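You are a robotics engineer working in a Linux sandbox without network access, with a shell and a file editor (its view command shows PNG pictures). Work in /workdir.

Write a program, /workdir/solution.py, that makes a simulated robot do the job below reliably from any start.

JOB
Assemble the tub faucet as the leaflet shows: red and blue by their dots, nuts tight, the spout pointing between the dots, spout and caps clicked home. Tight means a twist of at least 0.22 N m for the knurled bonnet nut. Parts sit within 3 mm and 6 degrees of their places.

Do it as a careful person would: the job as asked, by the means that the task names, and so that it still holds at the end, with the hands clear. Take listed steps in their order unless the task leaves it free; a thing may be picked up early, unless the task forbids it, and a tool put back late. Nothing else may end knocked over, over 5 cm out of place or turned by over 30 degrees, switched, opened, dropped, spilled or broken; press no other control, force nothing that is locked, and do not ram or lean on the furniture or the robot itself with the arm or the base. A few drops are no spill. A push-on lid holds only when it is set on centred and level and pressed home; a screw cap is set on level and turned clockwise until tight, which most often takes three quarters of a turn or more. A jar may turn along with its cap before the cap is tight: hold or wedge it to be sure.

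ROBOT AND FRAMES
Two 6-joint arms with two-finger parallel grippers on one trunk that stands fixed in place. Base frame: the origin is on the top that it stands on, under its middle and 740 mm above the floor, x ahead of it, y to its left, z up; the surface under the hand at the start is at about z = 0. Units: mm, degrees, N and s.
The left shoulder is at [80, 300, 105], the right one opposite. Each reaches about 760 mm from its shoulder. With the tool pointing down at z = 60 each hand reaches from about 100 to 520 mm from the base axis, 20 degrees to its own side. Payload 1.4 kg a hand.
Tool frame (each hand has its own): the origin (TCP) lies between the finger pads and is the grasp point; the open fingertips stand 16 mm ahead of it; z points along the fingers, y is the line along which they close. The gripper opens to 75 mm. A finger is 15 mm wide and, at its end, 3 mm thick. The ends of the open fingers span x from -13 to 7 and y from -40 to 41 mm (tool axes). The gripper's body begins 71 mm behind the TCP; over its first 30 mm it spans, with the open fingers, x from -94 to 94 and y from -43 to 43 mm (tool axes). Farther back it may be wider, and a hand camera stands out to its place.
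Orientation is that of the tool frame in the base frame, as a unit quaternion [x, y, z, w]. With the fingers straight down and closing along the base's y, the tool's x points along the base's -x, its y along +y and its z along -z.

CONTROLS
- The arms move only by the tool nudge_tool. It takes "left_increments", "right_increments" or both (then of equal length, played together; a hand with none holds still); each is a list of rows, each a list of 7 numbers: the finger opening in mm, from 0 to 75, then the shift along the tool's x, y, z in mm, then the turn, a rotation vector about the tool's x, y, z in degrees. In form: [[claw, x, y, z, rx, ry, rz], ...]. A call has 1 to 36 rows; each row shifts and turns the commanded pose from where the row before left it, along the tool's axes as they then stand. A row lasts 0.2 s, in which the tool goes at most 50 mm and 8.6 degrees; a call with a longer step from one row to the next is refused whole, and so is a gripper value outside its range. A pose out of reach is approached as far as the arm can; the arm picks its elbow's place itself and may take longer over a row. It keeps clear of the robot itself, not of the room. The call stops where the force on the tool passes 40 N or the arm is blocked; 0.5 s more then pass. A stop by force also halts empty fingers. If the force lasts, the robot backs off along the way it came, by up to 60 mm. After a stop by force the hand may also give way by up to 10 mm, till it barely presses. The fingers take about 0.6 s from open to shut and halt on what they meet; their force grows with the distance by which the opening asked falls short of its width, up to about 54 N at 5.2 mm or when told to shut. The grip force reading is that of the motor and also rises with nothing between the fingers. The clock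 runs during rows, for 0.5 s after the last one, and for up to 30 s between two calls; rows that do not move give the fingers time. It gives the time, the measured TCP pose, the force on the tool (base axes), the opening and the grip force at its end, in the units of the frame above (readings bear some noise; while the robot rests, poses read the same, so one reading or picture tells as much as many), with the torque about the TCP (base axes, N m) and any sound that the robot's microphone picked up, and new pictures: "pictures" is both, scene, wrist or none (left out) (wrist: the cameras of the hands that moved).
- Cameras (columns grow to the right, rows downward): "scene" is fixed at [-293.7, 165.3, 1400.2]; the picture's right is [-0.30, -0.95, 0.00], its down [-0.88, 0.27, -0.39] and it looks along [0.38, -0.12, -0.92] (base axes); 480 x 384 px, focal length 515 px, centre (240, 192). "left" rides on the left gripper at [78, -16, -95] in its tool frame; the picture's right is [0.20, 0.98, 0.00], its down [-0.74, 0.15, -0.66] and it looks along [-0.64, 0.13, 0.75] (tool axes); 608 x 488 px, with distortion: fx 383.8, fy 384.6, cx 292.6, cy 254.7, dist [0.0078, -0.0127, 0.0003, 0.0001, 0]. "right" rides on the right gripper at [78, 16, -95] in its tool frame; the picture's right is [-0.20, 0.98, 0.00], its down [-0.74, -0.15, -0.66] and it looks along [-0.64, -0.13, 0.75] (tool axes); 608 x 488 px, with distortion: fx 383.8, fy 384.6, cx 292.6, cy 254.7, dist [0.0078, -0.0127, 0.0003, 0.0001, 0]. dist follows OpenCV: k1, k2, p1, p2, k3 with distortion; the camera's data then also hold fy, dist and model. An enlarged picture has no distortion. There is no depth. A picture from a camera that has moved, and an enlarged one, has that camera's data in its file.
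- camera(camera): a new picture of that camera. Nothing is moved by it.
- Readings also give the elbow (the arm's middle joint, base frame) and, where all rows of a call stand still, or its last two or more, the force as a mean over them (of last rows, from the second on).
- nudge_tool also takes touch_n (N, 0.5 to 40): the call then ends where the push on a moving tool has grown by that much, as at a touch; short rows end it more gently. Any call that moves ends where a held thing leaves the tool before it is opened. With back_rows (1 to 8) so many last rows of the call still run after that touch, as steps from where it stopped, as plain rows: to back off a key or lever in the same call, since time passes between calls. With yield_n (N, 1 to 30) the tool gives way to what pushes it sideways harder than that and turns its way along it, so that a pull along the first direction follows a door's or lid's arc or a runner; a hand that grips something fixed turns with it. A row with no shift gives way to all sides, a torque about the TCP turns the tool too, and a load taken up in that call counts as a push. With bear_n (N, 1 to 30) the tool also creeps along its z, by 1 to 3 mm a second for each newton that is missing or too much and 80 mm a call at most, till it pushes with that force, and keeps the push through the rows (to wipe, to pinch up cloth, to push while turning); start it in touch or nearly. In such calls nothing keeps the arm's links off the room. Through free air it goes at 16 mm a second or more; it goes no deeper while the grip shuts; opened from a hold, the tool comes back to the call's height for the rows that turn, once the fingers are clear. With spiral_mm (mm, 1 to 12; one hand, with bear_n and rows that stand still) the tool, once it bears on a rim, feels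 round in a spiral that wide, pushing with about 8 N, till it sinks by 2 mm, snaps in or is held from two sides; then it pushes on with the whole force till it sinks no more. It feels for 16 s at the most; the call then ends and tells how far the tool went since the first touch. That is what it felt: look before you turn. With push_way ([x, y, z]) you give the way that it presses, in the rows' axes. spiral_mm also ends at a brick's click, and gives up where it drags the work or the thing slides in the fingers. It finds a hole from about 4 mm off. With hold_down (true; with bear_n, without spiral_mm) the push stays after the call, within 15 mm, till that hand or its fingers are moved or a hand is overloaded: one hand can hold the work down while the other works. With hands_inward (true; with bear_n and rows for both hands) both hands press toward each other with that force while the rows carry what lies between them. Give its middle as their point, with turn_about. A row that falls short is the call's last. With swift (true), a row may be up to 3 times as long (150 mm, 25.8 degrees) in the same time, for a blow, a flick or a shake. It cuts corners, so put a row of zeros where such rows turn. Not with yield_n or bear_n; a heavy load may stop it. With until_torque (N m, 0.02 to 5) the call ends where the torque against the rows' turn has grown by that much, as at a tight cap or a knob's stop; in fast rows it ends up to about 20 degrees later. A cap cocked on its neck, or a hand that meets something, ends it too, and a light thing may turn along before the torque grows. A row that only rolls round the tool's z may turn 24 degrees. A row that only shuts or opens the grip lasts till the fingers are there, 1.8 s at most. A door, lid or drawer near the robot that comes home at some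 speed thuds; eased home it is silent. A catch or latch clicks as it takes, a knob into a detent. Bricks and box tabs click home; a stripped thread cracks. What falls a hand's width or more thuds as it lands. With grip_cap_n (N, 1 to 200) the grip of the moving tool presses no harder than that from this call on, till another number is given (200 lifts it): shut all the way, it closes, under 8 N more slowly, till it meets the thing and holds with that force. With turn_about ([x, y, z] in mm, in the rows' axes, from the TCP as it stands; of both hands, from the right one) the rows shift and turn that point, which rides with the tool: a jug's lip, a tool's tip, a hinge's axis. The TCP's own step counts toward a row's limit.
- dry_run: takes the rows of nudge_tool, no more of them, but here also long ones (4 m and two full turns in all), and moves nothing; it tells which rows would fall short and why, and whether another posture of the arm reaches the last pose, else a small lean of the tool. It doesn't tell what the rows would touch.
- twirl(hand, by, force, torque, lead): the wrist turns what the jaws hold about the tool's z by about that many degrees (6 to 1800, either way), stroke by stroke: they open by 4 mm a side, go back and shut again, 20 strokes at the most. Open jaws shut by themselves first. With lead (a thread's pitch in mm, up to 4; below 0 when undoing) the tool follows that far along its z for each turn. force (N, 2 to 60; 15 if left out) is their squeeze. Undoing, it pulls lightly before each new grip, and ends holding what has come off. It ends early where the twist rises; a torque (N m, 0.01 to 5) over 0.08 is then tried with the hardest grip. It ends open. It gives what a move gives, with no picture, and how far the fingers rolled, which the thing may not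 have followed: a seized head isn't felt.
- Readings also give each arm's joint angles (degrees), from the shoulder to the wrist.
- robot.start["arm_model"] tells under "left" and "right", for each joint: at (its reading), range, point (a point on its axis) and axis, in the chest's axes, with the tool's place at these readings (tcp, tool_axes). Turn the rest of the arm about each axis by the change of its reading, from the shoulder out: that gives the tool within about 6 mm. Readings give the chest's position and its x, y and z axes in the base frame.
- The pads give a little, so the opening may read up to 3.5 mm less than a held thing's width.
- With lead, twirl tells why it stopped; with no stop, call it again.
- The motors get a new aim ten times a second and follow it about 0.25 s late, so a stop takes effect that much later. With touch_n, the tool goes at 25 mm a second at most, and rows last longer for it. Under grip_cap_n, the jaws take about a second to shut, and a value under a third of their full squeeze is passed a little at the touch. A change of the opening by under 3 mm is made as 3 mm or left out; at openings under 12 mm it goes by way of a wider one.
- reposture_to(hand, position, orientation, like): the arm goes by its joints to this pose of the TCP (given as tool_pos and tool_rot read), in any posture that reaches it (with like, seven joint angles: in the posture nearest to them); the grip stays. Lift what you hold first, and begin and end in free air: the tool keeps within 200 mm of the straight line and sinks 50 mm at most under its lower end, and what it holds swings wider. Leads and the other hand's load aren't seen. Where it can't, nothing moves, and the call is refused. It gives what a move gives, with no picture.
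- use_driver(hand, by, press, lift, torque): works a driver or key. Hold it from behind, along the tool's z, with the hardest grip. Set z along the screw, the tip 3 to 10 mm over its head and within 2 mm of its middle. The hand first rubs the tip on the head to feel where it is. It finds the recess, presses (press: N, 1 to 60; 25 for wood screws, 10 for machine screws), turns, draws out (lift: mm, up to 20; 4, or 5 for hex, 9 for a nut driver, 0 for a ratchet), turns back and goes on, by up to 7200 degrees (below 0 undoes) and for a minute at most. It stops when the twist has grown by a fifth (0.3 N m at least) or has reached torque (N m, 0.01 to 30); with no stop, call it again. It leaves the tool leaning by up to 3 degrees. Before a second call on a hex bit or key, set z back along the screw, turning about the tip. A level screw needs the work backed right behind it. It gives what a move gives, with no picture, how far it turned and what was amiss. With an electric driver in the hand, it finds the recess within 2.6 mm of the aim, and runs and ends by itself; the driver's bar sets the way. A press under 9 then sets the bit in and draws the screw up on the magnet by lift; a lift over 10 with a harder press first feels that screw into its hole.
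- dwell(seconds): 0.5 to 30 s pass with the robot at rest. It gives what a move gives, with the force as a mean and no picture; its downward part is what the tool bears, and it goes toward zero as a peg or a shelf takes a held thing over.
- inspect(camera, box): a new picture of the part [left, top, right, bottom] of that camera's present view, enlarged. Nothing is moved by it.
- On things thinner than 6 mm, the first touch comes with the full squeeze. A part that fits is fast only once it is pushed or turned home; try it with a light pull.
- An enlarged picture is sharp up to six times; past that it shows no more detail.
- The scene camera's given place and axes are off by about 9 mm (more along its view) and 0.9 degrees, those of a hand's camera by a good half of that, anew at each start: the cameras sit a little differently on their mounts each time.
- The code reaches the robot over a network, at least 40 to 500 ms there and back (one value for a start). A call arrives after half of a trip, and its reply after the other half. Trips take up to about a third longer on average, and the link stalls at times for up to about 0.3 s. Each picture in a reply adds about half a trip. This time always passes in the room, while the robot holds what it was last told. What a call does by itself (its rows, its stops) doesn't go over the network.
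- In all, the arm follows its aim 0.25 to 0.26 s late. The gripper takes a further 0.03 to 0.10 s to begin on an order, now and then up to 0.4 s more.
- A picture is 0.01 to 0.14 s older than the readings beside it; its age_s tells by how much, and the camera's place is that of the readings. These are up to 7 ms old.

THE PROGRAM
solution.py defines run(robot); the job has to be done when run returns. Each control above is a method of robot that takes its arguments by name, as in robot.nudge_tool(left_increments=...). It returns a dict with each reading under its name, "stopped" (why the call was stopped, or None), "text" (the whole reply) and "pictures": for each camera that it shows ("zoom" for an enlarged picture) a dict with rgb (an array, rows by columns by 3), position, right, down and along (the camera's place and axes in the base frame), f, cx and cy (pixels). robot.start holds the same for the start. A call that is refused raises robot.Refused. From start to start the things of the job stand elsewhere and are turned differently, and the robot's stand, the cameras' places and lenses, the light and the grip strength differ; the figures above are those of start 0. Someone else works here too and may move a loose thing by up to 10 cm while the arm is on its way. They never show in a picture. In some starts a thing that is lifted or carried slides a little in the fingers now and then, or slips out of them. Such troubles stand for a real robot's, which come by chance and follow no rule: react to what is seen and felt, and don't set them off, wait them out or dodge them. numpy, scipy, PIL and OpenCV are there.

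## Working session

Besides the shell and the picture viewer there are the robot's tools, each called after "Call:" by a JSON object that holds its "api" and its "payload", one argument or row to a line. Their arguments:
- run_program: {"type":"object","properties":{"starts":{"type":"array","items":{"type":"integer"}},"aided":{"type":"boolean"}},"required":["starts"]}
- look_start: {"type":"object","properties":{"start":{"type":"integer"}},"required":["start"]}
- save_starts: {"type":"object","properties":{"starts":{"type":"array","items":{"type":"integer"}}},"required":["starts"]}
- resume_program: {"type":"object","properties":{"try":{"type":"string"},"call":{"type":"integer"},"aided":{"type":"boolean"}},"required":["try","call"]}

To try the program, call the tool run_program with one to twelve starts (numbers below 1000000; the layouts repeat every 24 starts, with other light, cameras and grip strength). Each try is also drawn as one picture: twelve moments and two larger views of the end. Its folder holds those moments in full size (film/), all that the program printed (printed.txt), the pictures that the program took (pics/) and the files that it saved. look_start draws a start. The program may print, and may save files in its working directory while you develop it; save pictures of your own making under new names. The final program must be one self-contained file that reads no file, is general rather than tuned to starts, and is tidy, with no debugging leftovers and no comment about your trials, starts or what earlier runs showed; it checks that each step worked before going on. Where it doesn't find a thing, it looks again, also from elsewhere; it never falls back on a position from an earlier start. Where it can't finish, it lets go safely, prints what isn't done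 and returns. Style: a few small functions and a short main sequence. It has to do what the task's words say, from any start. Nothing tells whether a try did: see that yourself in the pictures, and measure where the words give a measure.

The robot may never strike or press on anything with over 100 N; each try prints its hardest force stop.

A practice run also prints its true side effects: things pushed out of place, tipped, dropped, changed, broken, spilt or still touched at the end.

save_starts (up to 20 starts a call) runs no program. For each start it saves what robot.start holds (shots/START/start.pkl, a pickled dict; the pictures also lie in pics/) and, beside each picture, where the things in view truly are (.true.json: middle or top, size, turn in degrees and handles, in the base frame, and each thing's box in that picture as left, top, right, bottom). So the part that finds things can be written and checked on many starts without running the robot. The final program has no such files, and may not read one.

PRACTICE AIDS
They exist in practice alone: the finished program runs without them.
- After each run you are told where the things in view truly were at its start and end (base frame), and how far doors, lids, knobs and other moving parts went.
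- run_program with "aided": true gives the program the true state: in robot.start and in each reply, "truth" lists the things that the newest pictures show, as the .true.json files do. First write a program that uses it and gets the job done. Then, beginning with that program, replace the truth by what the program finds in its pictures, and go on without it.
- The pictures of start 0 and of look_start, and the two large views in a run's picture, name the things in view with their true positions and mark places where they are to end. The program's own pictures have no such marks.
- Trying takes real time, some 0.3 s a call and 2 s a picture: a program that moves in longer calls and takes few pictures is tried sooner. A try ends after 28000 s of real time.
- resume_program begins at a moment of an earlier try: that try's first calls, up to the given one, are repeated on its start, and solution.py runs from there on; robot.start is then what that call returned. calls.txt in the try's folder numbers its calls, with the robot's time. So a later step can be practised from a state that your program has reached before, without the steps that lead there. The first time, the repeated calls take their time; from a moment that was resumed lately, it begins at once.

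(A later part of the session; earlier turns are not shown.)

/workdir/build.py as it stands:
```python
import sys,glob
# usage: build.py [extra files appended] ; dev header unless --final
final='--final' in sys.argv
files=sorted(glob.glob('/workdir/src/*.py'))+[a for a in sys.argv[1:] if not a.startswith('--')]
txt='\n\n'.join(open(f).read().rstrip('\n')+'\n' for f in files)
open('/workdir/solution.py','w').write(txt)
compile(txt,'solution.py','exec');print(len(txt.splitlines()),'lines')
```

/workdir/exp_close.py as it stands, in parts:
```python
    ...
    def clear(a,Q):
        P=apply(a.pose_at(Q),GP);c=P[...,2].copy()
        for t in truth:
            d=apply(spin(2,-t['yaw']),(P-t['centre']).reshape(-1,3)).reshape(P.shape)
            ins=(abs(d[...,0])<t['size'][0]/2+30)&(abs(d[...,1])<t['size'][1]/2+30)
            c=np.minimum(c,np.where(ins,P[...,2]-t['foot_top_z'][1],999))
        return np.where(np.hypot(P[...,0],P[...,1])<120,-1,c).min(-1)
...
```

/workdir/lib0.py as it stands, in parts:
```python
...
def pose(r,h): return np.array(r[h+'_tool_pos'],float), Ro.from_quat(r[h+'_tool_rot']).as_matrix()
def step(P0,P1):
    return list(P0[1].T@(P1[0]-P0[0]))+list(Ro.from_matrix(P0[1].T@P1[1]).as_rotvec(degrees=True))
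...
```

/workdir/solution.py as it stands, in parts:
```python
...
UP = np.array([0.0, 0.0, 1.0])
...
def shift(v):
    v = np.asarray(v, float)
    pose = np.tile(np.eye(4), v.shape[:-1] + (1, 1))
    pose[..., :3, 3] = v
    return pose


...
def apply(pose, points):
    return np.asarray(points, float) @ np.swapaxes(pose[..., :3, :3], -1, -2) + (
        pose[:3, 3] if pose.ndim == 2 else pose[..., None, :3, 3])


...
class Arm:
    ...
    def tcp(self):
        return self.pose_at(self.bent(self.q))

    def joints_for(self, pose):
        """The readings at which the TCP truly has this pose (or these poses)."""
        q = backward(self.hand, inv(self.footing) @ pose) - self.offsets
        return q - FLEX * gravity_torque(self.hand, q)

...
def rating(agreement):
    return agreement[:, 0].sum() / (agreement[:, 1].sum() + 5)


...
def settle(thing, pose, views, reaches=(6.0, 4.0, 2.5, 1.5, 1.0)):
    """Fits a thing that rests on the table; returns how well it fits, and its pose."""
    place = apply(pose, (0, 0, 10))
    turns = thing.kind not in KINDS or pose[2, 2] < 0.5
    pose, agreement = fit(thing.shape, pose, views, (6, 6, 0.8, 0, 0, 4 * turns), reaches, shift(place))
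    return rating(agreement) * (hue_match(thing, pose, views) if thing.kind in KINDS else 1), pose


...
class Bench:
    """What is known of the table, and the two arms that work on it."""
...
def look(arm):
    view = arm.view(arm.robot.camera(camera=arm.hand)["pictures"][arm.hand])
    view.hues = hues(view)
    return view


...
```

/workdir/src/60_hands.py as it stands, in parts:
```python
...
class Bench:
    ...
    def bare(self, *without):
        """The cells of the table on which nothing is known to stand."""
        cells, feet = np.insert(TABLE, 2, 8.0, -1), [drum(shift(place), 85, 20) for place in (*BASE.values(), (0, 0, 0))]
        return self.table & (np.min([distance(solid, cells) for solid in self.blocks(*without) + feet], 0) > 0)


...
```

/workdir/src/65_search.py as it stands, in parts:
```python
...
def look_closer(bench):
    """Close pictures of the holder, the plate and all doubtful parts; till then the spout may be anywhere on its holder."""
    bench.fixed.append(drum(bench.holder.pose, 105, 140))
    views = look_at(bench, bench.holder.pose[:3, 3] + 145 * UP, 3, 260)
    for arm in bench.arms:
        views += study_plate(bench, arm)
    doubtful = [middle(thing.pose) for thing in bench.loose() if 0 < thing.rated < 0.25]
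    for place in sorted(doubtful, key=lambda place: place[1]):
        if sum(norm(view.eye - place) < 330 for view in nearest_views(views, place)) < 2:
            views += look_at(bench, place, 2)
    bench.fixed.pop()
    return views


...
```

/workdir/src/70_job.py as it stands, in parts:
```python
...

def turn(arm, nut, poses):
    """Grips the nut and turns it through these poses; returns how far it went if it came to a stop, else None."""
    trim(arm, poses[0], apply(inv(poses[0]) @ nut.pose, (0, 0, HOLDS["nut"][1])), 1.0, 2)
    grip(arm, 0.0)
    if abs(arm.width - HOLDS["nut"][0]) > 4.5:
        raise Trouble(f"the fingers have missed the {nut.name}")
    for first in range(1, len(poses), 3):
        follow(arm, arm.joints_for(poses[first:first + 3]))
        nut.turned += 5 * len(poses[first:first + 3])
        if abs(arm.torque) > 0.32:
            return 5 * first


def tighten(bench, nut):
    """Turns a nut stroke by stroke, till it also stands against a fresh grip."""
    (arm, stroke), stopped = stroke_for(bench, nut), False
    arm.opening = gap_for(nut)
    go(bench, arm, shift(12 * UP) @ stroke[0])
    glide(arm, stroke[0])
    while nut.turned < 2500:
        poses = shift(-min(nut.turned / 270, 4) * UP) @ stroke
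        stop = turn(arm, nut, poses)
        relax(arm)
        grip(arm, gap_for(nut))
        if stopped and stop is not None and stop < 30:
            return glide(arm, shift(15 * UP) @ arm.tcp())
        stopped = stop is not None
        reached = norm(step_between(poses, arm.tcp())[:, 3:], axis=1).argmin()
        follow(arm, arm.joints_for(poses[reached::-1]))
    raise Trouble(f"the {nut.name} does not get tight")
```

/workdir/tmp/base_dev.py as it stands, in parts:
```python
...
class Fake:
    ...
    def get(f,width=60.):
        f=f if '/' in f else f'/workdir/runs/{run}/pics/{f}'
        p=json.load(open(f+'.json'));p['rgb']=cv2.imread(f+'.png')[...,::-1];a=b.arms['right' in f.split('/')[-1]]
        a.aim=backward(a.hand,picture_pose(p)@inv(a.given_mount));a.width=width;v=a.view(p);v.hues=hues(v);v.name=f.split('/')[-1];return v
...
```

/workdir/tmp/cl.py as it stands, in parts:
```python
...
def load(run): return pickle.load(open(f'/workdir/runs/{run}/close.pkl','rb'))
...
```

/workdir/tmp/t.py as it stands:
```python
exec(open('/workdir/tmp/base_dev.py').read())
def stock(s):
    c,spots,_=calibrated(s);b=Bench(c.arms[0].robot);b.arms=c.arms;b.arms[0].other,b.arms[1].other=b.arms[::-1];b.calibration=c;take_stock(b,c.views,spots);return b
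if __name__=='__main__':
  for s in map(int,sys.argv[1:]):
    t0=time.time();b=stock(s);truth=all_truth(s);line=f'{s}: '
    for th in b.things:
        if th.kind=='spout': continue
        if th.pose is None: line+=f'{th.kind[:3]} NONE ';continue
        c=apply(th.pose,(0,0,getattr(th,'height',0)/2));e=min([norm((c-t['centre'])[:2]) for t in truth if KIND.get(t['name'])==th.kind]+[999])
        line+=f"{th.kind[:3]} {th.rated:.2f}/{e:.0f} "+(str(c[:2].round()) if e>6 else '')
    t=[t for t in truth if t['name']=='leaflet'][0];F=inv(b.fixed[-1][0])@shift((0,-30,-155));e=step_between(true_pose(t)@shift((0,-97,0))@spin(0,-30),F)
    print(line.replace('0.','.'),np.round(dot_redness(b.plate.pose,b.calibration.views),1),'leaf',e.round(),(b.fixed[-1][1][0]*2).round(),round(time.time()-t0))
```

```bash
cd /workdir && python3 - <<'E'
import sys;sys.path.insert(0,'/workdir/tmp');from ed import *
sub('src/70_job.py','def turn(arm, nut, poses):','def screw(arm, nut, poses):')
sub('src/70_job.py','stop = turn(arm, nut, poses)','stop = screw(arm, nut, poses)')
sub('src/65_search.py','+ 145 * UP, 3, 260)','+ 95 * UP, 3, 290)')
E
cat > dev.py <<'E'
import pickle,time,os,traceback,resource,builtins
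np.set_printoptions(precision=1,suppress=True,linewidth=200)
def log(*a): builtins.print(*a,file=open('log.txt','a'))
def print(*a): log('##',*a);builtins.print(*a) if 'rouble' not in str(a[0]) else None
class Spy:
    def __init__(s,r): s.r=r;s.start=r.start;s.Refused=r.Refused;s.n=0;s.truth={};s.now=[];s.t=0;s.see(r.start)
    def see(s,o):
        s.t=o.get('time',s.t)
        if o.get('truth'): s.now=o['truth']
        for t in o.get('truth') or []: s.truth[(t['name'],tuple(t['centre']))]=t
    def __getattr__(s,k):
        def f(**kw):
            try: o=getattr(s.r,k)(**kw)
            except s.Refused as e: log('   ! REFUSED',s.n,k,e);raise
            s.n+=1;s.see(o)
            odd=[l for l in o['text'].split('\n') if not l.startswith(('left_','right_','time','chest','taken','left joints','right joints')) and 'every row is in' not in l]
            if odd: log('   !',s.n,k,str(odd)[:260])
            return o
        return f
KIND={'valve cartridge':'cartridge','valve cover':'cover','crystal knob':'knob','spout flange':'flange','knurled bonnet nut':'nut','index cap':'cap','diverter button':'button','arched spout':'spout','spout holder':'holder','faucet deck plate':'plate'}
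def state(a,tag,want=None):
    r=a.reply;T=a.tcp();P=T@a.held.hold if a.held else T
    log(f'  [{a.robot.n}] {tag}',P[:3,3],'' if want is None else f'miss {P[:3,3]-want[:3,3]}','F',r[a.hand+'_wrist_force'],r[a.hand+'_wrist_torque'][2],'w',a.width)
def near_truth(rb,kind,p,pool=None):
    c=[t for t in (pool or rb.now) if KIND.get(t['name'])==kind]
    if not c: return None
    t=min(c,key=lambda t:norm(np.array(t['centre'])-p));return t['centre'],t['foot_top_z'],t['tilt'],t['yaw']
def tilt_of(P): return round(float(np.degrees(np.arccos(np.clip(P[2,2],-1,1)))),1)
def yaw_of(P): return round(float(np.degrees(np.arctan2(P[1,0],P[0,0]))),1)
def plain(o): return {k:v for k,v in vars(o).items() if k not in('robot','other','held','reply','shape')}
def save(b,tag):
    rb=b.robot
    pickle.dump((rb.n,b.calibration.guess,[plain(a) for a in b.arms],[plain(t) for t in b.things],{k:getattr(b,k) for k in('fixed','table','valves','eyes')},[a.held and b.things.index(a.held) for a in b.arms]),open(f'{tag}.pkl','wb'));log('SAVED',tag,rb.n,'t',rb.t,'cpu',round(time.process_time()),'MB',resource.getrusage(0).ru_maxrss//1024)
def restore(rb,f):
    start=rb.start;rb.start=pickle.load(open('/workdir/shots/0/start.pkl','rb'));b=Bench(rb);rb.start=start
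    rb.n,b.calibration.guess,A,T,D,H=pickle.load(open(f,'rb'));vars(b).update(D)
    for o,d in zip(b.arms+b.things,A+T): vars(o).update(d)
    for a,h in zip(b.arms,H): a.held=None if h is None else b.things[h]
    return b
def after(name):
    def deco(g):
        f=globals()[name]
        def w(*a,**k):
            r=f(*a,**k);g(r,*a,**k);return r
        globals()[name]=w
    return deco
def keep(tag,v,a,**k):
    d={x:y for x,y in vars(v).items() if x not in('arm','rgb','room','hues')};d['png']=cv2.imencode('.jpg',v.rgb,[1,97,cv2.IMWRITE_JPEG_SAMPLING_FACTOR,cv2.IMWRITE_JPEG_SAMPLING_FACTOR_444])[1];d.update(k);d['tint']=a.tint;d['truth']=a.robot.now
    os.makedirs('views',exist_ok=True);pickle.dump(d,open(f'views/{a.robot.n:04d}_{tag}.pkl','wb'))
def centre_of(th,P): return apply(P,(0,-57.5,60) if th.kind=='spout' else (0,0,getattr(th,'height',0)/2))
@after('see_hold')
def _(r,a,v):
    P=v.tcp@a.held.hold;c=centre_of(a.held,P);t=near_truth(a.robot,a.held.kind,c);keep('hold_'+a.held.kind,v,a,part=P,kind=a.held.kind)
    log(f'  [{a.robot.n}] inhand {a.held.rated:.2f}',c,'tilt',tilt_of(P),'tcp in part',inv(a.held.hold)[2,3].round(1),'w',a.width,'' if t is None else f'err {c-t[0]} true tilt {t[2]}')
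@after('choose')
def _(r,b,th,goal): log(' plan',th.name,r[0].hand,'lean',np.degrees(np.arctan2(-r[1][2,0],-r[1][2,2])).round(),'at',th.pose[:3,3],'relay',None if r[2] is None else (r[2][:2,3],yaw_of(inv(goal)@r[2])))
@after('sight')
def _(r,b,a,seat): log('  sight',r[:3,3],'moved',(r-seat)[:2,3],'aside',((a.tcp()@a.held.hold)-seat)[:2,3],'rated',np.round(FITTED[-5:],2).tolist())
FITTED=[]
@after('fit')
def _(r,*a,**k): FITTED.append(rating(r[1]));del FITTED[:-5]
@after('enter')
def _(r,a,seat,entry): state(a,f'enter {r}',shift(entry*UP)@seat)
@after('bear')
def _(r,a,pose,pt,push): state(a,f'bear {norm(push):.0f}',pose@a.held.hold if a.held else pose)
@after('let_go')
def _(r,a,pose):
    v=look(a);th=[t for t in BENCH.things if t.pose is pose][0];keep('left_'+th.kind,v,a,part=pose,kind=th.kind)
    log('  left',th.kind,centre_of(th,pose),yaw_of(pose),'truth',near_truth(a.robot,th.kind,centre_of(th,pose)))
@after('stroke_for')
def _(r,*a): log(' stroke',r[0].hand,'lean',180-tilt_of(r[1][0]),'span',5*len(r[1])-5)
@after('screw')
def _(r,a,nut,poses): log(f'  [{a.robot.n}] screw',r,nut.turned,'torque',a.torque,'most',max(TORQUES[:-1],default=0),'F',round(a.force),'w',a.width);TORQUES.clear()
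TORQUES=[]
@after('follow')
def _(r,a,*x,**k):
    if a.opening==0 and not a.held: TORQUES.append(abs(a.torque))
_confirm=confirm
def confirm(b,th,v):
    old=th.pose;keep('rest_'+th.kind,v,v.arm,part=old,kind=th.kind);r,p=settle(th,old,[v]);c=centre_of(th,p);t=near_truth(b.robot,th.kind,c)
    log(f'  [{b.robot.n}] settle {r:.2f} moved',(p-old)[:3,3],yaw_of(inv(old)@p),'' if t is None else f'err {c-t[0]} yaw {yaw_of(p)} {t[3]}');_confirm(b,th,v)
def show(b,things):
    out=''
    for th in things:
        if th.pose is None: out+=f'{th.kind[:3]} NONE ';continue
        c=centre_of(th,th.pose);t=near_truth(b.robot,th.kind,c,list(b.robot.truth.values()))
        out+=f'{th.kind[:3]} {th.rated:.2f}'+('' if t is None else f'/{norm((c-t[0])[:2]):.0f}')+' '
    log(' found',out.replace(' 0.',' .'))
@after('find_all')
def _(r,b,v): show(b,b.things)
@after('search')
def _(r,b,th): show(b,[th])
@after('look_at')
def _(r,b,place,*a):
    log(f'  [{b.robot.n}] looked at',place,[v.arm.hand[0]+str(round(norm(v.eye-place))) for v in r])
    for k,v in enumerate(r): keep(f'look{k}',v,v.arm)
_attempt=attempt
def attempt(b,step,*things):
    global BENCH;BENCH=b;tag='_'.join([step.__name__]+[t.name.replace(' ','_') for t in things]);log('STEP',tag);TORQUES.clear()
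    r=_attempt(b,step,*things);save(b,tag)
    if step is find_things: b.calibration.views.clear();b.calibration.marks.clear();b.calibration.matches.clear()
    return r
_run=run
def run(robot):
    try: _run(Spy(robot))
    except Exception: log(traceback.format_exc());builtins.print('CRASH',traceback.format_exc()[-300:])
E
python3 build.py dev.py && python3 -m pyflakes solution.py 2>/dev/null | head -20; cat > tmp/lk.py <<'E'
exec(open('/workdir/tmp/t.py').read().split("\nif __name__")[0])
def looks_from(b,arm,poses): print(arm.hand,arm.joints_for(poses).round().tolist(),poses[:,:3,3].round().tolist());return []
for s in (8,22):
    b=stock(s);t0=time.time();look_closer(b);print(time.time()-t0)
E
python3 tmp/lk.py | cut -c1-260; df -h /workdir | tail -1; free -m
```

```text
1738 lines
left [[44.0, 43.0, 57.0, 61.0, 65.0, -80.0], [-10.0, 48.0, 41.0, 79.0, -57.0, 81.0], [32.0, 25.0, 69.0, 51.0, 34.0, -100.0]] [[519.0, 515.0, 215.0], [559.0, 379.0, 223.0], [544.0, 454.0, 242.0]]
left [[4.0, 16.0, 92.0, 76.0, -40.0, -92.0], [20.0, -9.0, 121.0, 31.0, 13.0, 17.0], [28.0, 7.0, 94.0, 69.0, 39.0, 73.0], [11.0, -35.0, 133.0, 77.0, 41.0, 81.0], [4.0, 11.0, 90.0, 80.0, -9.0, 102.0]] [[384.0, 395.0, 114.0], [384.0, 395.0, 114.0], [384.0, 395.0,
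right [[72.0, 49.0, 35.0, 59.0, -17.0, -15.0], [72.0, 45.0, 49.0, 48.0, -17.0, -15.0], [75.0, 45.0, 42.0, 53.0, 0.0, 6.0], [75.0, 42.0, 54.0, 43.0, 0.0, 6.0], [78.0, 47.0, 45.0, 52.0, 17.0, 28.0]] [[202.0, 254.0, 149.0], [202.0, 254.0, 114.0], [202.0, 254.0, 1
right [[-21.0, -25.0, 125.0, 79.0, -39.0, 68.0], [17.0, -31.0, 121.0, 77.0, -12.0, 34.0]] [[241.0, -224.0, 179.0], [182.0, -201.0, 158.0]]
left [[-3.0, 14.0, 89.0, 78.0, 34.0, -57.0], [10.0, 9.0, 107.0, 70.0, 48.0, -15.0]] [[363.0, 161.0, 175.0], [325.0, 213.0, 141.0]]
right [[57.0, 27.0, 72.0, 80.0, -41.0, 66.0], [50.0, 23.0, 87.0, 75.0, -50.0, 19.0]] [[143.0, 92.0, 179.0], [155.0, 31.0, 148.0]]
left [[9.0, 45.0, 38.0, 79.0, 20.0, -98.0], [11.0, 25.0, 77.0, 54.0, 23.0, -53.0]] [[584.0, 288.0, 177.0], [518.0, 287.0, 148.0]]
0.8613944053649902
left [[62.0, -39.0, 114.0, 78.0, 33.0, -78.0], [74.0, -15.0, 117.0, 78.0, 44.0, -75.0], [46.0, -24.0, 99.0, 82.0, 20.0, -104.0]] [[248.0, 363.0, 249.0], [262.0, 430.0, 199.0], [289.0, 387.0, 265.0]]
left [[-56.0, -1.0, 101.0, 68.0, -38.0, -79.0], [-68.0, -38.0, 137.0, 39.0, -11.0, -17.0], [-28.0, 2.0, 110.0, 25.0, 14.0, 14.0], [-43.0, -7.0, 116.0, 77.0, 41.0, 103.0], [-78.0, -20.0, 125.0, 68.0, -8.0, 112.0]] [[294.0, 95.0, 150.0], [179.0, 101.0, 115.0], [
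right [[70.0, 39.0, 57.0, 79.0, 9.0, -100.0], [65.0, 25.0, 79.0, 63.0, -41.0, -77.0], [45.0, 29.0, 75.0, 35.0, -18.0, -23.0], [76.0, 5.0, 107.0, 24.0, 1.0, 1.0], [66.0, 23.0, 81.0, 68.0, -11.0, 113.0]] [[294.0, 95.0, 115.0], [179.0, 101.0, 115.0], [409.0, 89.0
right [[-37.0, 30.0, 77.0, 73.0, -49.0, 42.0], [-12.0, 27.0, 63.0, 77.0, -13.0, 62.0]] [[449.0, -400.0, 156.0], [482.0, -315.0, 170.0]]
right [[-45.0, -18.0, 123.0, 79.0, -39.0, 22.0], [-47.0, -10.0, 119.0, 79.0, -42.0, 68.0]] [[244.0, -305.0, 161.0], [295.0, -331.0, 171.0]]
left [[-48.0, 29.0, 79.0, 54.0, 48.0, -44.0], [-53.0, 39.0, 54.0, 69.0, 39.0, -85.0]] [[240.0, -102.0, 143.0], [245.0, -160.0, 175.0]]
right [[15.0, 29.0, 60.0, 76.0, -12.0, 69.0], [-8.0, 9.0, 107.0, 42.0, -46.0, 46.0]] [[464.0, -124.0, 169.0], [423.0, -205.0, 139.0]]
right [[65.0, -16.0, 110.0, 78.0, 4.0, 32.0], [25.0, -23.0, 119.0, 73.0, -27.0, 71.0]] [[138.0, -134.0, 156.0], [189.0, -123.0, 175.0]]
right [[84.0, 50.0, 38.0, 68.0, -35.0, 94.0], [80.0, 34.0, 74.0, 43.0, -44.0, 56.0]] [[1.0, 243.0, 170.0], [16.0, 188.0, 139.0]]
right [[72.0, 53.0, 41.0, 43.0, -34.0, 104.0], [61.0, 54.0, 36.0, 57.0, -56.0, 73.0]] [[146.0, 318.0, 156.0], [189.0, 246.0, 196.0]]
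1.1545898914337158
/dev/vda        252G  3.0G   79G   4% /
               total        used        free      shared  buff/cache   available
Mem:            3984         380        3471          13         358        3604
Swap:              0           0           0
```

```bash
cd /workdir && sed -i 's/drum(shift(place), 85, 20)/drum(shift(place), 95, 20)/' src/60_hands.py && python3 build.py dev.py
```

```text
1738 lines
```

Call:
{"api": "run_program", "payload": {
  "starts": [0,2,3,7,9,11,13,20],
  "aided": true
}}

```text
start 0: the program ran to its end; ended at 1916 s after 996 calls; force stops 0; side effects: none; picture: runs/022_start0/film.png
truly, at the start (base frame, mm): faucet deck plate middle [257.0, 2.0, 43.0], turned 2.0 degrees; valve cartridge middle [159.0, 250.0, 41.0], turned -99.0 degrees; valve cover middle [493.0, -266.0, 21.0], turned -47.0 degrees; crystal knob middle [188.0, 118.0, 18.0], turned -105.0 degrees; valve cartridge middle [109.0, 396.0, 41.0], turned -115.0 degrees; valve cover middle [182.0, -271.0, 21.0], turned -51.0 degrees; crystal knob middle [148.0, -399.0, 18.0], turned 170.0 degrees; spout flange middle [319.0, -392.0, 6.0], turned 33.0 degrees; knurled bonnet nut middle [254.0, -97.0, 11.0], turned -15.0 degrees; index cap middle [302.0, -273.0, 7.0], turned -76.0 degrees; knurled bonnet nut middle [414.0, -236.0, 11.0], turned -105.0 degrees; index cap middle [342.0, -148.0, 7.0], turned -90.0 degrees; arched spout middle [410.0, 451.0, 80.0], turned -96.0 degrees; diverter button middle [241.0, 425.0, 9.0], turned -63.0 degrees; spout holder middle [410.0, 451.0, 44.0], turned -96.0 degrees; leaflet middle [619.0, 69.0, 133.0], turned -98.0 degrees
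truly, at the end (base frame, mm): faucet deck plate middle [257.0, 12.0, 43.0], turned 5.0 degrees; valve cover middle [371.0, 21.0, 67.0], turned 6.0 degrees; crystal knob middle [389.0, -240.0, 18.0], turned -97.0 degrees; valve cartridge middle [372.0, 22.0, 90.0], turned 75.0 degrees; valve cover middle [143.0, 1.0, 67.0], turned -143.0 degrees; crystal knob middle [142.0, 2.0, 105.0], turned -162.0 degrees; spout flange middle [319.0, -392.0, 6.0], turned 33.0 degrees; knurled bonnet nut middle [372.0, 22.0, 69.0], turned 178.0 degrees; index cap middle [302.0, -273.0, 7.0], turned -76.0 degrees; index cap middle [342.0, -148.0, 7.0], turned -90.0 degrees; arched spout middle [410.0, 451.0, 80.0], turned -96.0 degrees; spout holder middle [410.0, 451.0, 44.0], turned -96.0 degrees
Not done: put the blue knob on, put the red cap on, put the blue cap on, put the flange on, put the spout on, put the button on

start 2: the program ran to its end; ended at 733 s after 464 calls; force stops 0; side effects: none; picture: runs/022_start2/film.png
truly, at the start (base frame, mm): faucet deck plate middle [306.0, 187.0, 43.0], turned -92.0 degrees; valve cartridge middle [89.0, 419.0, 41.0], turned 2.0 degrees; valve cover middle [457.0, -238.0, 21.0], turned 16.0 degrees; crystal knob middle [195.0, 77.0, 18.0], turned -143.0 degrees; valve cartridge middle [445.0, 373.0, 41.0], turned -169.0 degrees; valve cover middle [40.0, -101.0, 21.0], turned -109.0 degrees; crystal knob middle [288.0, -311.0, 18.0], turned 107.0 degrees; spout flange middle [489.0, 5.0, 6.0], turned 157.0 degrees; knurled bonnet nut middle [241.0, -74.0, 11.0], turned -120.0 degrees; knurled bonnet nut middle [433.0, -160.0, 11.0], turned -101.0 degrees; arched spout middle [340.0, 551.0, 80.0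], turned -93.0 degrees; leaflet middle [648.0, 206.0, 133.0], turned -89.0 degrees; spout holder middle [340.0, 551.0, 44.0], turned -93.0 degrees
truly, at the end (base frame, mm): faucet deck plate middle [306.0, 187.0, 43.0], turned -92.0 degrees; valve cartridge middle [89.0, 419.0, 41.0], turned 2.0 degrees; valve cover middle [457.0, -238.0, 21.0], turned 16.0 degrees; crystal knob middle [195.0, 77.0, 18.0], turned -143.0 degrees; valve cartridge middle [445.0, 373.0, 41.0], turned -169.0 degrees; crystal knob middle [288.0, -311.0, 18.0], turned 107.0 degrees; knurled bonnet nut middle [241.0, -74.0, 11.0], turned -120.0 degrees; arched spout middle [340.0, 551.0, 80.0], turned -93.0 degrees; spout holder middle [340.0, 551.0, 44.0], turned -93.0 degrees
Not done: put the red cartridge on, put the blue cartridge on, put the red nut on, tighten the red nut, put the blue nut on, tighten the blue nut, put the red cover on, put the blue cover on, put the red knob on, put the blue knob on, put the red cap on, put the blue cap on, put the flange on, put the spout on, put the button on

start 3: the program ran to its end; ended at 566 s after 270 calls; force stops 0; side effects: none; picture: runs/022_start3/film.png
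truly, at the start (base frame, mm): faucet deck plate middle [330.0, 0.0, 43.0], turned -90.0 degrees; valve cover middle [484.0, -262.0, 21.0], turned 39.0 degrees; crystal knob middle [187.0, -170.0, 18.0], turned 117.0 degrees; valve cartridge middle [546.0, 341.0, 41.0], turned 9.0 degrees; valve cover middle [377.0, -239.0, 21.0], turned -168.0 degrees; crystal knob middle [226.0, 37.0, 18.0], turned 52.0 degrees; spout flange middle [459.0, 18.0, 6.0], turned -121.0 degrees; index cap middle [381.0, -426.0, 7.0], turned -72.0 degrees; knurled bonnet nut middle [249.0, -338.0, 11.0], turned -70.0 degrees; index cap middle [343.0, -334.0, 7.0], turned 123.0 degrees; arched spout middle [372.0, 330.0, 80.0], turned -90.0 degrees; diverter button middle [58.0, 95.0, 9.0], turned 144.0 degrees; spout holder middle [373.0, 330.0, 44.0], turned -90.0 degrees; leaflet middle [627.0, 71.0, 133.0], turned -85.0 degrees
truly, at the end (base frame, mm): faucet deck plate middle [330.0, 0.0, 43.0], turned -90.0 degrees; valve cartridge middle [329.0, 115.0, 91.0], turned 107.0 degrees; valve cover middle [484.0, -262.0, 21.0], turned 39.0 degrees; crystal knob middle [187.0, -170.0, 18.0], turned 117.0 degrees; valve cartridge middle [131.0, -99.0, 41.0], turned -31.0 degrees; valve cover middle [377.0, -239.0, 21.0], turned -168.0 degrees; crystal knob middle [226.0, 37.0, 18.0], turned 52.0 degrees; spout flange middle [459.0, 18.0, 6.0], turned -121.0 degrees; knurled bonnet nut middle [157.0, -241.0, 11.0], turned 70.0 degrees; index cap middle [381.0, -426.0, 7.0], turned -72.0 degrees; knurled bonnet nut middle [249.0, -338.0, 11.0], turned -70.0 degrees; index cap middle [343.0, -334.0, 7.0], turned 123.0 degrees; arched spout middle [372.0, 330.0, 80.0], turned -90.0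 degrees; diverter button middle [58.0, 95.0, 9.0], turned 144.0 degrees; spout holder middle [373.0, 330.0, 44.0], turned -90.0 degrees
Not done: put the blue cartridge on, put the red nut on, tighten the red nut, put the blue nut on, tighten the blue nut, put the red cover on, put the blue cover on, put the red knob on, put the blue knob on, put the red cap on, put the blue cap on, put the flange on, put the spout on, put the button on

start 7: the program ran to its end; ended at 1683 s after 761 calls; force stops 0; side effects: none; picture: runs/022_start7/film.png
truly, at the start (base frame, mm): faucet deck plate middle [305.0, 210.0, 43.0], turned -89.0 degrees; valve cartridge middle [192.0, 208.0, 41.0], turned -2.0 degrees; valve cover middle [66.0, 143.0, 21.0], turned 3.0 degrees; crystal knob middle [432.0, 140.0, 18.0], turned 79.0 degrees; valve cartridge middle [410.0, 250.0, 41.0], turned -58.0 degrees; valve cover middle [468.0, -278.0, 21.0], turned -169.0 degrees; crystal knob middle [258.0, -159.0, 18.0], turned 126.0 degrees; knurled bonnet nut middle [165.0, 11.0, 11.0], turned 1.0 degrees; index cap middle [273.0, -92.0, 7.0], turned 164.0 degrees; knurled bonnet nut middle [392.0, -180.0, 11.0], turned -138.0 degrees; index cap middle [444.0, -30.0, 7.0], turned -111.0 degrees; arched spout middle [409.0, 526.0, 80.0], turned -99.0 degrees; diverter button middle [143.0, 95.0, 9.0], turned -1.0 degrees; spout holder middle [409.0, 526.0, 44.0], turned -99.0 degrees; leaflet middle [612.0, 132.0, 133.0], turned -93.0 degrees
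truly, at the end (base frame, mm): faucet deck plate middle [304.0, 211.0, 43.0], turned -89.0 degrees; valve cover middle [302.0, 325.0, 67.0], turned -63.0 degrees; crystal knob middle [302.0, 326.0, 105.0], turned 111.0 degrees; valve cover middle [308.0, 96.0, 67.0], turned -115.0 degrees; crystal knob middle [307.0, 96.0, 105.0], turned 157.0 degrees; spout flange middle [316.0, 212.0, 52.0], turned -24.0 degrees; index cap middle [302.0, 326.0, 130.0], turned -141.0 degrees; index cap middle [307.0, 96.0, 130.0], turned -104.0 degrees; arched spout middle [259.0, 210.0, 118.0], turned -89.0 degrees; diverter button middle [246.0, 210.0, 178.0], turned 114.0 degrees; spout holder middle [410.0, 527.0, 44.0], turned -98.0 degrees
The faucet is assembled.

start 9: the program ran to its end; ended at 1629 s after 919 calls; force stops 1, the hardest at 42 N; side effects: none; picture: runs/022_start9/film.png
truly, at the start (base frame, mm): faucet deck plate middle [283.0, 110.0, 43.0], turned 177.0 degrees; valve cartridge middle [251.0, 358.0, 41.0], turned 19.0 degrees; valve cover middle [555.0, -164.0, 21.0], turned -115.0 degrees; crystal knob middle [264.0, 259.0, 18.0], turned 18.0 degrees; valve cover middle [131.0, -205.0, 21.0], turned 62.0 degrees; crystal knob middle [378.0, -219.0, 18.0], turned 78.0 degrees; spout flange middle [108.0, -61.0, 6.0], turned -22.0 degrees; knurled bonnet nut middle [222.0, -57.0, 11.0], turned -150.0 degrees; index cap middle [223.0, -135.0, 7.0], turned -71.0 degrees; knurled bonnet nut middle [290.0, -286.0, 11.0], turned -77.0 degrees; index cap middle [259.0, -203.0, 7.0], turned -39.0 degrees; arched spout middle [354.0, 519.0, 80.0], turned -94.0 degrees; diverter button middle [203.0, 546.0, 9.0], turned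 -155.0 degrees; spout holder middle [354.0, 519.0, 44.0], turned -94.0 degrees; leaflet middle [596.0, 117.0, 133.0], turned -91.0 degrees
truly, at the end (base frame, mm): faucet deck plate middle [286.0, 51.0, 43.0], turned 158.0 degrees; valve cartridge middle [393.0, 8.0, 90.0], turned -38.0 degrees; valve cover middle [393.0, 7.0, 67.0], turned -137.0 degrees; crystal knob middle [264.0, 259.0, 18.0], turned 18.0 degrees; valve cartridge middle [179.0, 94.0, 90.0], turned 142.0 degrees; valve cover middle [180.0, 94.0, 67.0], turned -177.0 degrees; crystal knob middle [393.0, 9.0, 105.0], turned 148.0 degrees; spout flange middle [108.0, -61.0, 6.0], turned -22.0 degrees; index cap middle [223.0, -135.0, 7.0], turned -71.0 degrees; index cap middle [259.0, -203.0, 7.0], turned -39.0 degrees; arched spout middle [354.0, 520.0, 80.0], turned -94.0 degrees; diverter button middle [203.0, 546.0, 9.0], turned -155.0 degrees; spout holder middle [354.0, 519.0, 44.0], turned -94.0 degrees
Not done: put the red knob on, put the blue knob on, put the red cap on, put the blue cap on, put the flange on, put the spout on, put the button on

start 11: the program ran to its end; ended at 1501 s after 750 calls; force stops 0; side effects: none; picture: runs/022_start11/film.png
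truly, at the start (base frame, mm): faucet deck plate middle [283.0, 33.0, 43.0], turned 144.0 degrees; valve cartridge middle [499.0, 180.0, 41.0], turned -99.0 degrees; valve cover middle [189.0, -443.0, 21.0], turned -98.0 degrees; crystal knob middle [424.0, -497.0, 18.0], turned 73.0 degrees; valve cartridge middle [538.0, 473.0, 41.0], turned 33.0 degrees; valve cover middle [365.0, -234.0, 21.0], turned -170.0 degrees; crystal knob middle [139.0, -220.0, 18.0], turned 21.0 degrees; spout flange middle [253.0, -351.0, 6.0], turned -96.0 degrees; knurled bonnet nut middle [274.0, -224.0, 11.0], turned 93.0 degrees; index cap middle [269.0, -451.0, 7.0], turned -61.0 degrees; knurled bonnet nut middle [430.0, -389.0, 11.0], turned 10.0 degrees; index cap middle [315.0, -296.0, 7.0], turned -154.0 degrees; arched spout middle [374.0, 328.0, 80.0], turned -83.0 degrees; spout holder middle [374.0, 328.0, 44.0], turned -83.0 degrees; leaflet middle [639.0, 29.0, 133.0], turned -88.0 degrees
truly, at the end (base frame, mm): faucet deck plate middle [275.0, 16.0, 43.0], turned 138.0 degrees; valve cartridge middle [360.0, -61.0, 90.0], turned -134.0 degrees; valve cover middle [190.0, 92.0, 67.0], turned -76.0 degrees; crystal knob middle [130.0, -4.0, 18.0], turned 178.0 degrees; valve cartridge middle [189.0, 93.0, 90.0], turned -44.0 degrees; valve cover middle [360.0, -60.0, 67.0], turned -125.0 degrees; crystal knob middle [139.0, -220.0, 18.0], turned 21.0 degrees; spout flange middle [253.0, -351.0, 6.0], turned -96.0 degrees; knurled bonnet nut middle [189.0, 93.0, 69.0], turned -113.0 degrees; index cap middle [269.0, -451.0, 7.0], turned -61.0 degrees; index cap middle [315.0, -296.0, 7.0], turned -154.0 degrees; arched spout middle [374.0, 328.0, 80.0], turned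 -83.0 degrees; spout holder middle [374.0, 328.0, 44.0], turned -83.0 degrees
Not done: put the red knob on, put the blue knob on, put the red cap on, put the blue cap on, put the flange on, put the spout on, put the button on

start 13: the program ran to its end; ended at 1725 s after 896 calls; force stops 0; side effects: none; picture: runs/022_start13/film.png
truly, at the start (base frame, mm): faucet deck plate middle [290.0, 274.0, 43.0], turned -44.0 degrees; valve cover middle [524.0, -49.0, 21.0], turned -174.0 degrees; crystal knob middle [322.0, -99.0, 18.0], turned 9.0 degrees; valve cover middle [94.0, -99.0, 21.0], turned 165.0 degrees; crystal knob middle [215.0, -14.0, 18.0], turned -75.0 degrees; spout flange middle [427.0, 6.0, 6.0], turned -12.0 degrees; knurled bonnet nut middle [283.0, 63.0, 11.0], turned 60.0 degrees; index cap middle [152.0, -12.0, 7.0], turned -84.0 degrees; knurled bonnet nut middle [412.0, -78.0, 11.0], turned -111.0 degrees; index cap middle [217.0, 67.0, 7.0], turned -108.0 degrees; arched spout middle [372.0, 630.0, 80.0], turned -90.0 degrees; leaflet middle [632.0, 416.0, 133.0], turned -96.0 degrees; spout holder middle [373.0, 630.0, 44.0], turned -90.0 degrees
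truly, at the end (base frame, mm): faucet deck plate middle [289.0, 274.0, 43.0], turned -44.0 degrees; valve cover middle [372.0, 194.0, 67.0], turned -158.0 degrees; crystal knob middle [372.0, 194.0, 105.0], turned 51.0 degrees; valve cover middle [207.0, 355.0, 67.0], turned -69.0 degrees; crystal knob middle [207.0, 354.0, 105.0], turned -12.0 degrees; spout flange middle [297.0, 283.0, 52.0], turned 14.0 degrees; index cap middle [207.0, 354.0, 130.0], turned 4.0 degrees; index cap middle [372.0, 194.0, 130.0], turned -81.0 degrees; arched spout middle [258.0, 241.0, 118.0], turned -44.0 degrees; diverter button middle [249.0, 233.0, 178.0], turned 141.0 degrees; spout holder middle [373.0, 630.0, 44.0], turned -90.0 degrees
The faucet is assembled.

start 20: the program ran to its end; ended at 623 s after 247 calls; force stops 0; side effects: none; picture: runs/022_start20/film.png
truly, at the start (base frame, mm): faucet deck plate middle [336.0, -165.0, 43.0], turned -96.0 degrees; valve cartridge middle [372.0, 258.0, 41.0], turned -165.0 degrees; valve cover middle [476.0, -359.0, 21.0], turned 126.0 degrees; crystal knob middle [317.0, -577.0, 18.0], turned -86.0 degrees; valve cartridge middle [103.0, -141.0, 41.0], turned 10.0 degrees; valve cover middle [606.0, -512.0, 21.0], turned 14.0 degrees; crystal knob middle [350.0, -697.0, 18.0], turned 48.0 degrees; spout flange middle [345.0, -425.0, 6.0], turned 156.0 degrees; knurled bonnet nut middle [180.0, -334.0, 11.0], turned -107.0 degrees; index cap middle [143.0, -607.0, 7.0], turned -111.0 degrees; knurled bonnet nut middle [389.0, -568.0, 11.0], turned 176.0 degrees; arched spout middle [372.0, 130.0, 80.0], turned -90.0 degrees; diverter button middle [224.0, -196.0, 9.0], turned -19.0 degrees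; spout holder middle [373.0, 130.0, 44.0], turned -90.0 degrees
truly, at the end (base frame, mm): faucet deck plate middle [336.0, -165.0, 43.0], turned -96.0 degrees; valve cartridge middle [328.0, 397.0, 41.0], turned -139.0 degrees; valve cover middle [476.0, -359.0, 21.0], turned 126.0 degrees; crystal knob middle [317.0, -577.0, 18.0], turned -86.0 degrees; valve cartridge middle [103.0, -141.0, 41.0], turned 10.0 degrees; valve cover middle [606.0, -512.0, 21.0], turned 14.0 degrees; crystal knob middle [350.0, -697.0, 18.0], turned 48.0 degrees; spout flange middle [345.0, -425.0, 6.0], turned 156.0 degrees; knurled bonnet nut middle [180.0, -334.0, 11.0], turned -107.0 degrees; knurled bonnet nut middle [389.0, -568.0, 11.0], turned 176.0 degrees; arched spout middle [372.0, 130.0, 80.0], turned -90.0 degrees; diverter button middle [224.0, -196.0, 9.0], turned -19.0 degrees; spout holder middle [373.0, 130.0, 44.0], turned -90.0 degrees
Not done: put the red cartridge on, put the blue cartridge on, put the red nut on, tighten the red nut, put the blue nut on, tighten the blue nut, put the red cover on, put the blue cover on, put the red knob on, put the blue knob on, put the red cap on, put the blue cap on, put the flange on, put the spout on, put the button on
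```

```bash
cd /workdir && cat > tmp/l.sh <<'E'
#!/bin/bash
# l.sh run start from_pattern to_pattern [grep -v pattern]
sed -n "/$3/,/${4:-zzzz}/p" /workdir/runs/$1_start$2/log.txt | grep -v "SAVED\|${5:-zzzz}" | sed 's/  */ /g; s/\[ /[/g; s/ \]/]/g' | cut -c1-${W:-150}
E
chmod +x tmp/l.sh; for s in 0 2 3 7 9 11 13 20; do echo "== $s"; grep -h "##\|STEP" runs/022_start$s/log.txt | grep -B1 "##" | grep -v "^--" | uniq -c | cut -c4-110| head -12; done; grep SAVED runs/022_start7/log.txt | tail -1
```

```text
== 0
   1 STEP put_on_red_cartridge
   1 ## trouble: the red cartridge does not go home
   1 STEP put_on_blue_cartridge
   3 ## trouble: the blue cartridge does not go home
   1 STEP put_on_blue_knob
   6 ## trouble: the blue knob does not go home
   1 STEP retire
   1 ## Not done: put the blue knob on, put the red cap on, put the blue cap on, put the flange on, put the
== 2
   1 STEP put_on_red_cartridge
   1 ## trouble: a move fell short (out of reach)
   5 ## trouble: no hand gets hold of the red cartridge
   1 STEP retire
   1 ## Not done: put the red cartridge on, put the blue cartridge on, put the red nut on, tighten the red 
== 3
   1 STEP put_on_blue_cartridge
   6 ## trouble: the blue cartridge does not go home
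   1 STEP retire
   1 ## Not done: put the blue cartridge on, put the red nut on, tighten the red nut, put the blue nut on, 
== 7
   1 STEP put_on_blue_cover
   1 ## trouble: the blue cover is no longer where it was
   1 STEP retire
   1 ## The faucet is assembled.
== 9
   1 STEP put_on_red_nut
   1 ## trouble: the red nut is no longer where it was
   1 STEP put_on_blue_nut
   1 ## trouble: a move fell short (stopped in row 13 (left hand): the held thing left the tool; the comman
   1 STEP put_on_blue_cover
   4 ## trouble: a move fell short (out of reach)
   1 STEP put_on_red_knob
   6 ## trouble: the red knob does not go home
   1 STEP retire
   1 ## trouble: a move fell short (stopped in row 20 (right hand): the force on the tool passed its limit 
   1 ## Not done: put the red knob on, put the blue knob on, put the red cap on, put the blue cap on, put t
== 11
   1 STEP put_on_red_cartridge
   1 ## trouble: the red cartridge does not go home
   1 STEP put_on_red_cover
   1 ## trouble: a move fell short (stopped in row 5 (right hand): the held thing left the tool; the comman
   1 STEP put_on_red_knob
   1 ## trouble: a move fell short (stopped in row 10 (right hand): the held thing left the tool; the comma
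   5 ## trouble: the red knob does not go home
   1 STEP retire
   1 ## Not done: put the red knob on, put the blue knob on, put the red cap on, put the blue cap on, put t
== 13
   1 STEP put_on_blue_cartridge
   5 ## trouble: the blue cartridge does not go home
   1 STEP retire
   1 ## The faucet is assembled.
== 20
   1 STEP put_on_red_cartridge
   6 ## trouble: the red cartridge does not go home
   1 STEP retire
   1 ## Not done: put the red cartridge on, put the blue cartridge on, put the red nut on, tighten the red 
SAVED retire 761 t 1682.5 cpu 60 MB 280
```

```bash
cd /workdir && tmp/l.sh 022 9 "STEP tighten_red" "STEP put_on_red_cover" "inhand\|settle" | head -60
```

```text
STEP tighten_red_nut
 stroke left lean 0.0 span 165
 [188] screw None 165.0 torque 0.08 most 0.08 F 2 w 38.3
 [205] screw None 330.0 torque 0.07 most 0.07 F 3 w 37.7
 [222] screw None 495.0 torque 0.09 most 0.09 F 3 w 38.6
 [239] screw None 660.0 torque 0.05 most 0.1 F 3 w 37.7
 [256] screw None 825.0 torque 0.09 most 0.11 F 2 w 38.6
 [273] screw None 990.0 torque 0.09 most 0.07 F 2 w 37.7
 [286] screw 95 1095.0 torque 0.6 most 0.14 F 6 w 38.6
 [293] screw 5 1110.0 torque 1.17 most 0 F 9 w 37.7
STEP put_on_blue_nut
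 plan blue nut left lean 8.0 at [221.9 -57.7 0.1] relay None
 ! 309 nudge_tool ['heard: thud', 'stopped in row 13 (left hand): the held thing left the tool; the commanded pose is now the measured one']
## trouble: a move fell short (stopped in row 13 (left hand): the held thing left the tool; the commanded pose is now the measured one)
 [322] looked at [177.2 63. 0.] ['r291', 'r290', 'r370']
 found nut .47/2 
 plan blue nut left lean 8.0 at [164.4 -25. -0.] relay None
 sight [168.7 114.6 62.6] moved [0.8 0.6] aside [-3.1 -20.4] rated [0.45, 0.45, 0.15, 0.2, 0.08]
 [340] enter True [169.3 114.9 109.8] miss [0.5 0.2 -4.8] F [-1.3, 0.7, -0.6] -0.02 w 38.6
 [342] bear 6 [168.2 114.6 62.8] miss [-0.6 -0.1 1.5] F [-0.3, -3.2, 10.7] -0.04 w 38.6
 left nut [167.9 114.1 73.6] 177.3 truth ([168.0, 115.0, 73.0], [62.0, 84.0], 0, -90.0)
STEP tighten_blue_nut
 stroke left lean 0.0 span 165
 [362] screw None 165.0 torque 0.09 most 0.11 F 2 w 38.6
 [379] screw None 330.0 torque 0.07 most 0.11 F 2 w 37.7
 [396] screw None 495.0 torque 0.07 most 0.13 F 2 w 38.6
 [412] screw None 660.0 torque 0.04 most 0.11 F 2 w 37.7
 [429] screw None 825.0 torque 0.08 most 0.1 F 2 w 38.6
 [446] screw None 990.0 torque 0.07 most 0.09 F 1 w 38.0
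 [460] screw 110 1110.0 torque 0.83 most 0.17 F 3 w 37.4
 [467] screw 5 1125.0 torque 0.82 most 0 F 3 w 38.6
STEP put_on_red_cover
```

```bash
cd /workdir && tmp/l.sh 022 3 "STEP put_on_blue_cartridge" "STEP put_on_red_nut" | head -32; echo; tmp/l.sh 022 20 "STEP put_on_red_cartridge" "STEP put_on_red_nut" "settle" | head -22
```

```text
STEP put_on_blue_cartridge
 plan blue cartridge left lean 24.0 at [546.9 341. 0.4] relay None
 [87] settle 0.50 moved [-0.7 0.3 -0.9] 0.0 err [0.2 0.3 -1.1] yaw 0.0 9.0
 [95] inhand 0.75 [529. 359.1 98.5] tilt 0.5 tcp in part 53.7 w 7.1 err [1. -0.9 0.5] true tilt 0
 [96] inhand 0.76 [529. 358.9 98.6] tilt 0.4 tcp in part 53.7 w 7.1 err [1. -1.1 0.6] true tilt 0
 [98] inhand 0.75 [351.9 -114.6 121.8] tilt 1.0 tcp in part 53.6 w 7.1 err [0.9 -1.6 -0.2] true tilt 1
 sight [330.8 -115.7 49.9] moved [0.3 -0.2] aside [22.1 0.5] rated [0.52, 0.15, 0.16, 0.24, 0.13]
 [109] bear 7 [330.4 -116. 58.6] miss [-0.4 -0.2 -6.3] F [-0.3, 1.3, 4.3] -0.1 w 7.1
 [109] enter True [330.4 -116. 58.6] miss [-0.4 -0.2 -7.3] F [-0.3, 1.3, 4.3] -0.1 w 7.1
 [110] bear 6 [330.6 -116.6 55.5] miss [-0.2 -0.9 -1.6] F [1.7, -1.1, 3.0] -0.05 w 7.1
 [111] bear 6 [330.6 -115.9 53.1] miss [-0.2 -0.2 -0.9] F [-1.7, 2.2, 5.0] 0.03 w 7.1
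 [112] bear 6 [331.1 -115.3 51.8] miss [0.3 0.4 0.1] F [-1.5, 1.3, 4.4] 0.0 w 7.1
 [113] bear 6 [330.8 -116.5 49.6] miss [-0. -0.8 -0.7] F [1.2, -2.5, 10.5] 0.03 w 7.1
 [114] bear 6 [330.2 -116.3 48.6] miss [-0.6 -0.6 0.5] F [-2.1, 2.9, 5.2] 0.03 w 7.1
 [115] bear 6 [330.1 -115.9 48.4] miss [-0.7 -0.2 1.3] F [-2.1, 2.4, 5.7] 0.03 w 7.1
 [116] bear 10 [330.5 -116.2 48.] miss [-0.3 -0.5 1.1] F [-0.5, -0.7, 15.6] 0.02 w 7.1
 [117] bear 15 [328.8 -115.2 46.3] miss [-2. 0.5 -0.2] F [-1.9, 1.6, 15.4] -0.03 w 7.1
 [118] bear 15 [329.9 -115.7 47.4] miss [-0.9 0. 2.6] F [0.9, -1.5, 17.6] -0.02 w 7.1
 [119] bear 20 [327.5 -114.8 45.1] miss [-3.4 0.9 -0.9] F [-1.3, 0.6, 20.4] -0.01 w 7.1
 [120] bear 20 [327.9 -114.4 45.9] miss [-2.9 1.3 2.4] F [2.2, -1.8, 18.0] -0.04 w 7.1
 [121] bear 24 [326. -112.6 38.1] miss [-4.8 3.1 -6.3] F [-1.3, 0.6, 23.2] -0.01 w 7.1
## trouble: the blue cartridge does not go home
 [127] inhand 0.63 [331.9 -115.9 103.1] tilt 2.8 tcp in part 53.1 w 7.1 err [0.9 0.1 1.1] true tilt 2
 [128] inhand 0.64 [331.9 -115.9 103.] tilt 2.8 tcp in part 53.1 w 7.1 err [0.9 0.1 1.] true tilt 2
 [131] inhand 0.75 [346.5 -115.4 115.1] tilt 1.6 tcp in part 53.6 w 7.1 err [1.5 -1.4 0.1] true tilt 2
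 sight [331.1 -115.6 49.9] moved [0.5 -0.] aside [14.9 -0.1] rated [0.55, 0.15, 0.18, 0.28, 0.15]
 [141] enter True [331.1 -116.4 62.2] miss [0. -0.8 -3.6] F [-2.6, 3.0, 1.2] 0.05 w 7.1
 [142] bear 6 [331.1 -116.4 58.6] miss [0. -0.8 -2.1] F [2.5, -2.5, 4.4] -0.1 w 7.1
 [143] bear 6 [330.5 -116.8 58.7] miss [-0.6 -1.2 1.6] F [1.8, -3.4, 6.3] -0.05 w 7.1
 [144] bear 10 [329.3 -115.5 48.3] miss [-1.8 0.1 -8.9] F [-1.1, 0.9, 7.8] -0.02 w 7.1
 [145] bear 10 [330.1 -116.3 49.4] miss [-1. -0.7 2.6] F [2.2, -3.4, 10.6] -0.01 w 7.1
 [146] bear 15 [328.8 -115.6 46.7] miss [-2.3 -0. -1.2] F [-1.8, 1.2, 15.8] 0.02 w 7.1

STEP put_on_red_cartridge
 plan red cartridge left lean 16.0 at [371.7 260.3 0.1] relay None
 [62] inhand 0.71 [355. 264.5 100.7] tilt 0.4 tcp in part 51.7 w 6.8 err [0. 2.5 1.7] true tilt 0
 [63] inhand 0.74 [355. 264.4 100.9] tilt 0.6 tcp in part 51.5 w 6.8 err [-0. 2.4 1.9] true tilt 0
 [65] inhand 0.70 [368.5 -51.2 117.6] tilt 0.1 tcp in part 52.1 w 6.8 err [0.5 -0.2 -1.4] true tilt 0
 sight [347.6 -50.4 50.] moved [-1.1 0.8] aside [20. -0.3] rated [0.4, 0.13, 0.2, 0.16, 0.14]
 [71] enter True [347.2 -51.4 61.4] miss [-0.3 -1.1 -4.6] F [-1.9, 1.8, 0.4] 0.02 w 6.8
 [72] bear 6 [348.5 -51.2 56.4] miss [1. -0.8 -3.4] F [2.3, -4.2, 5.6] -0.04 w 6.8
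 [73] bear 6 [348.2 -52.1 55.7] miss [0.6 -1.7 0.7] F [0.8, -2.6, 3.6] 0.03 w 6.8
 [74] bear 10 [347.2 -51.5 47.3] miss [-0.4 -1.1 -6.9] F [-2.8, 3.4, 7.4] 0.07 w 6.8
 [75] bear 10 [348. -51.5 48.4] miss [0.4 -1.1 2.6] F [2.3, -4.0, 10.2] -0.03 w 6.8
 [76] bear 15 [346.7 -51.6 46.1] miss [-0.8 -1.3 -0.7] F [-1.3, 2.1, 14.4] 0.02 w 6.8
 [77] bear 15 [347. -52.2 47.4] miss [-0.5 -1.8 2.8] F [1.8, -2.2, 15.5] 0.08 w 6.8
 [78] bear 20 [346.3 -51.4 45.1] miss [-1.2 -1. -0.9] F [-2.4, 1.9, 20.9] 0.05 w 6.8
 [79] bear 20 [346.9 -51.7 46.4] miss [-0.7 -1.3 2.8] F [0.7, -3.4, 19.1] -0.01 w 6.8
 [80] bear 24 [345. -49.8 42.3] miss [-2.5 0.6 -2.6] F [-1.3, 2.2, 24.3] -0.02 w 6.8
 [81] bear 24 [345.3 -50.6 43.6] miss [-2.2 -0.2 2.9] F [0.1, -2.1, 22.1] 0.07 w 6.8
 [82] bear 28 [343.8 -49.1 37.] miss [-3.8 1.3 -5.1] F [-1.9, 2.8, 27.9] 0.07 w 6.8
## trouble: the red cartridge does not go home
 [88] inhand 0.67 [348.3 -51.1 113.4] tilt 2.7 tcp in part 50.2 w 6.8 err [1.3 -0.1 -0.6] true tilt 2
 [89] inhand 0.64 [348.5 -51.1 113.4] tilt 2.9 tcp in part 50.2 w 6.8 err [1.5 -0.1 -0.6] true tilt 2
 [92] inhand 0.72 [361.7 -64.4 119.7] tilt 0.8 tcp in part 49.9 w 6.8 err [0.7 -0.4 -1.3] true tilt 1
```

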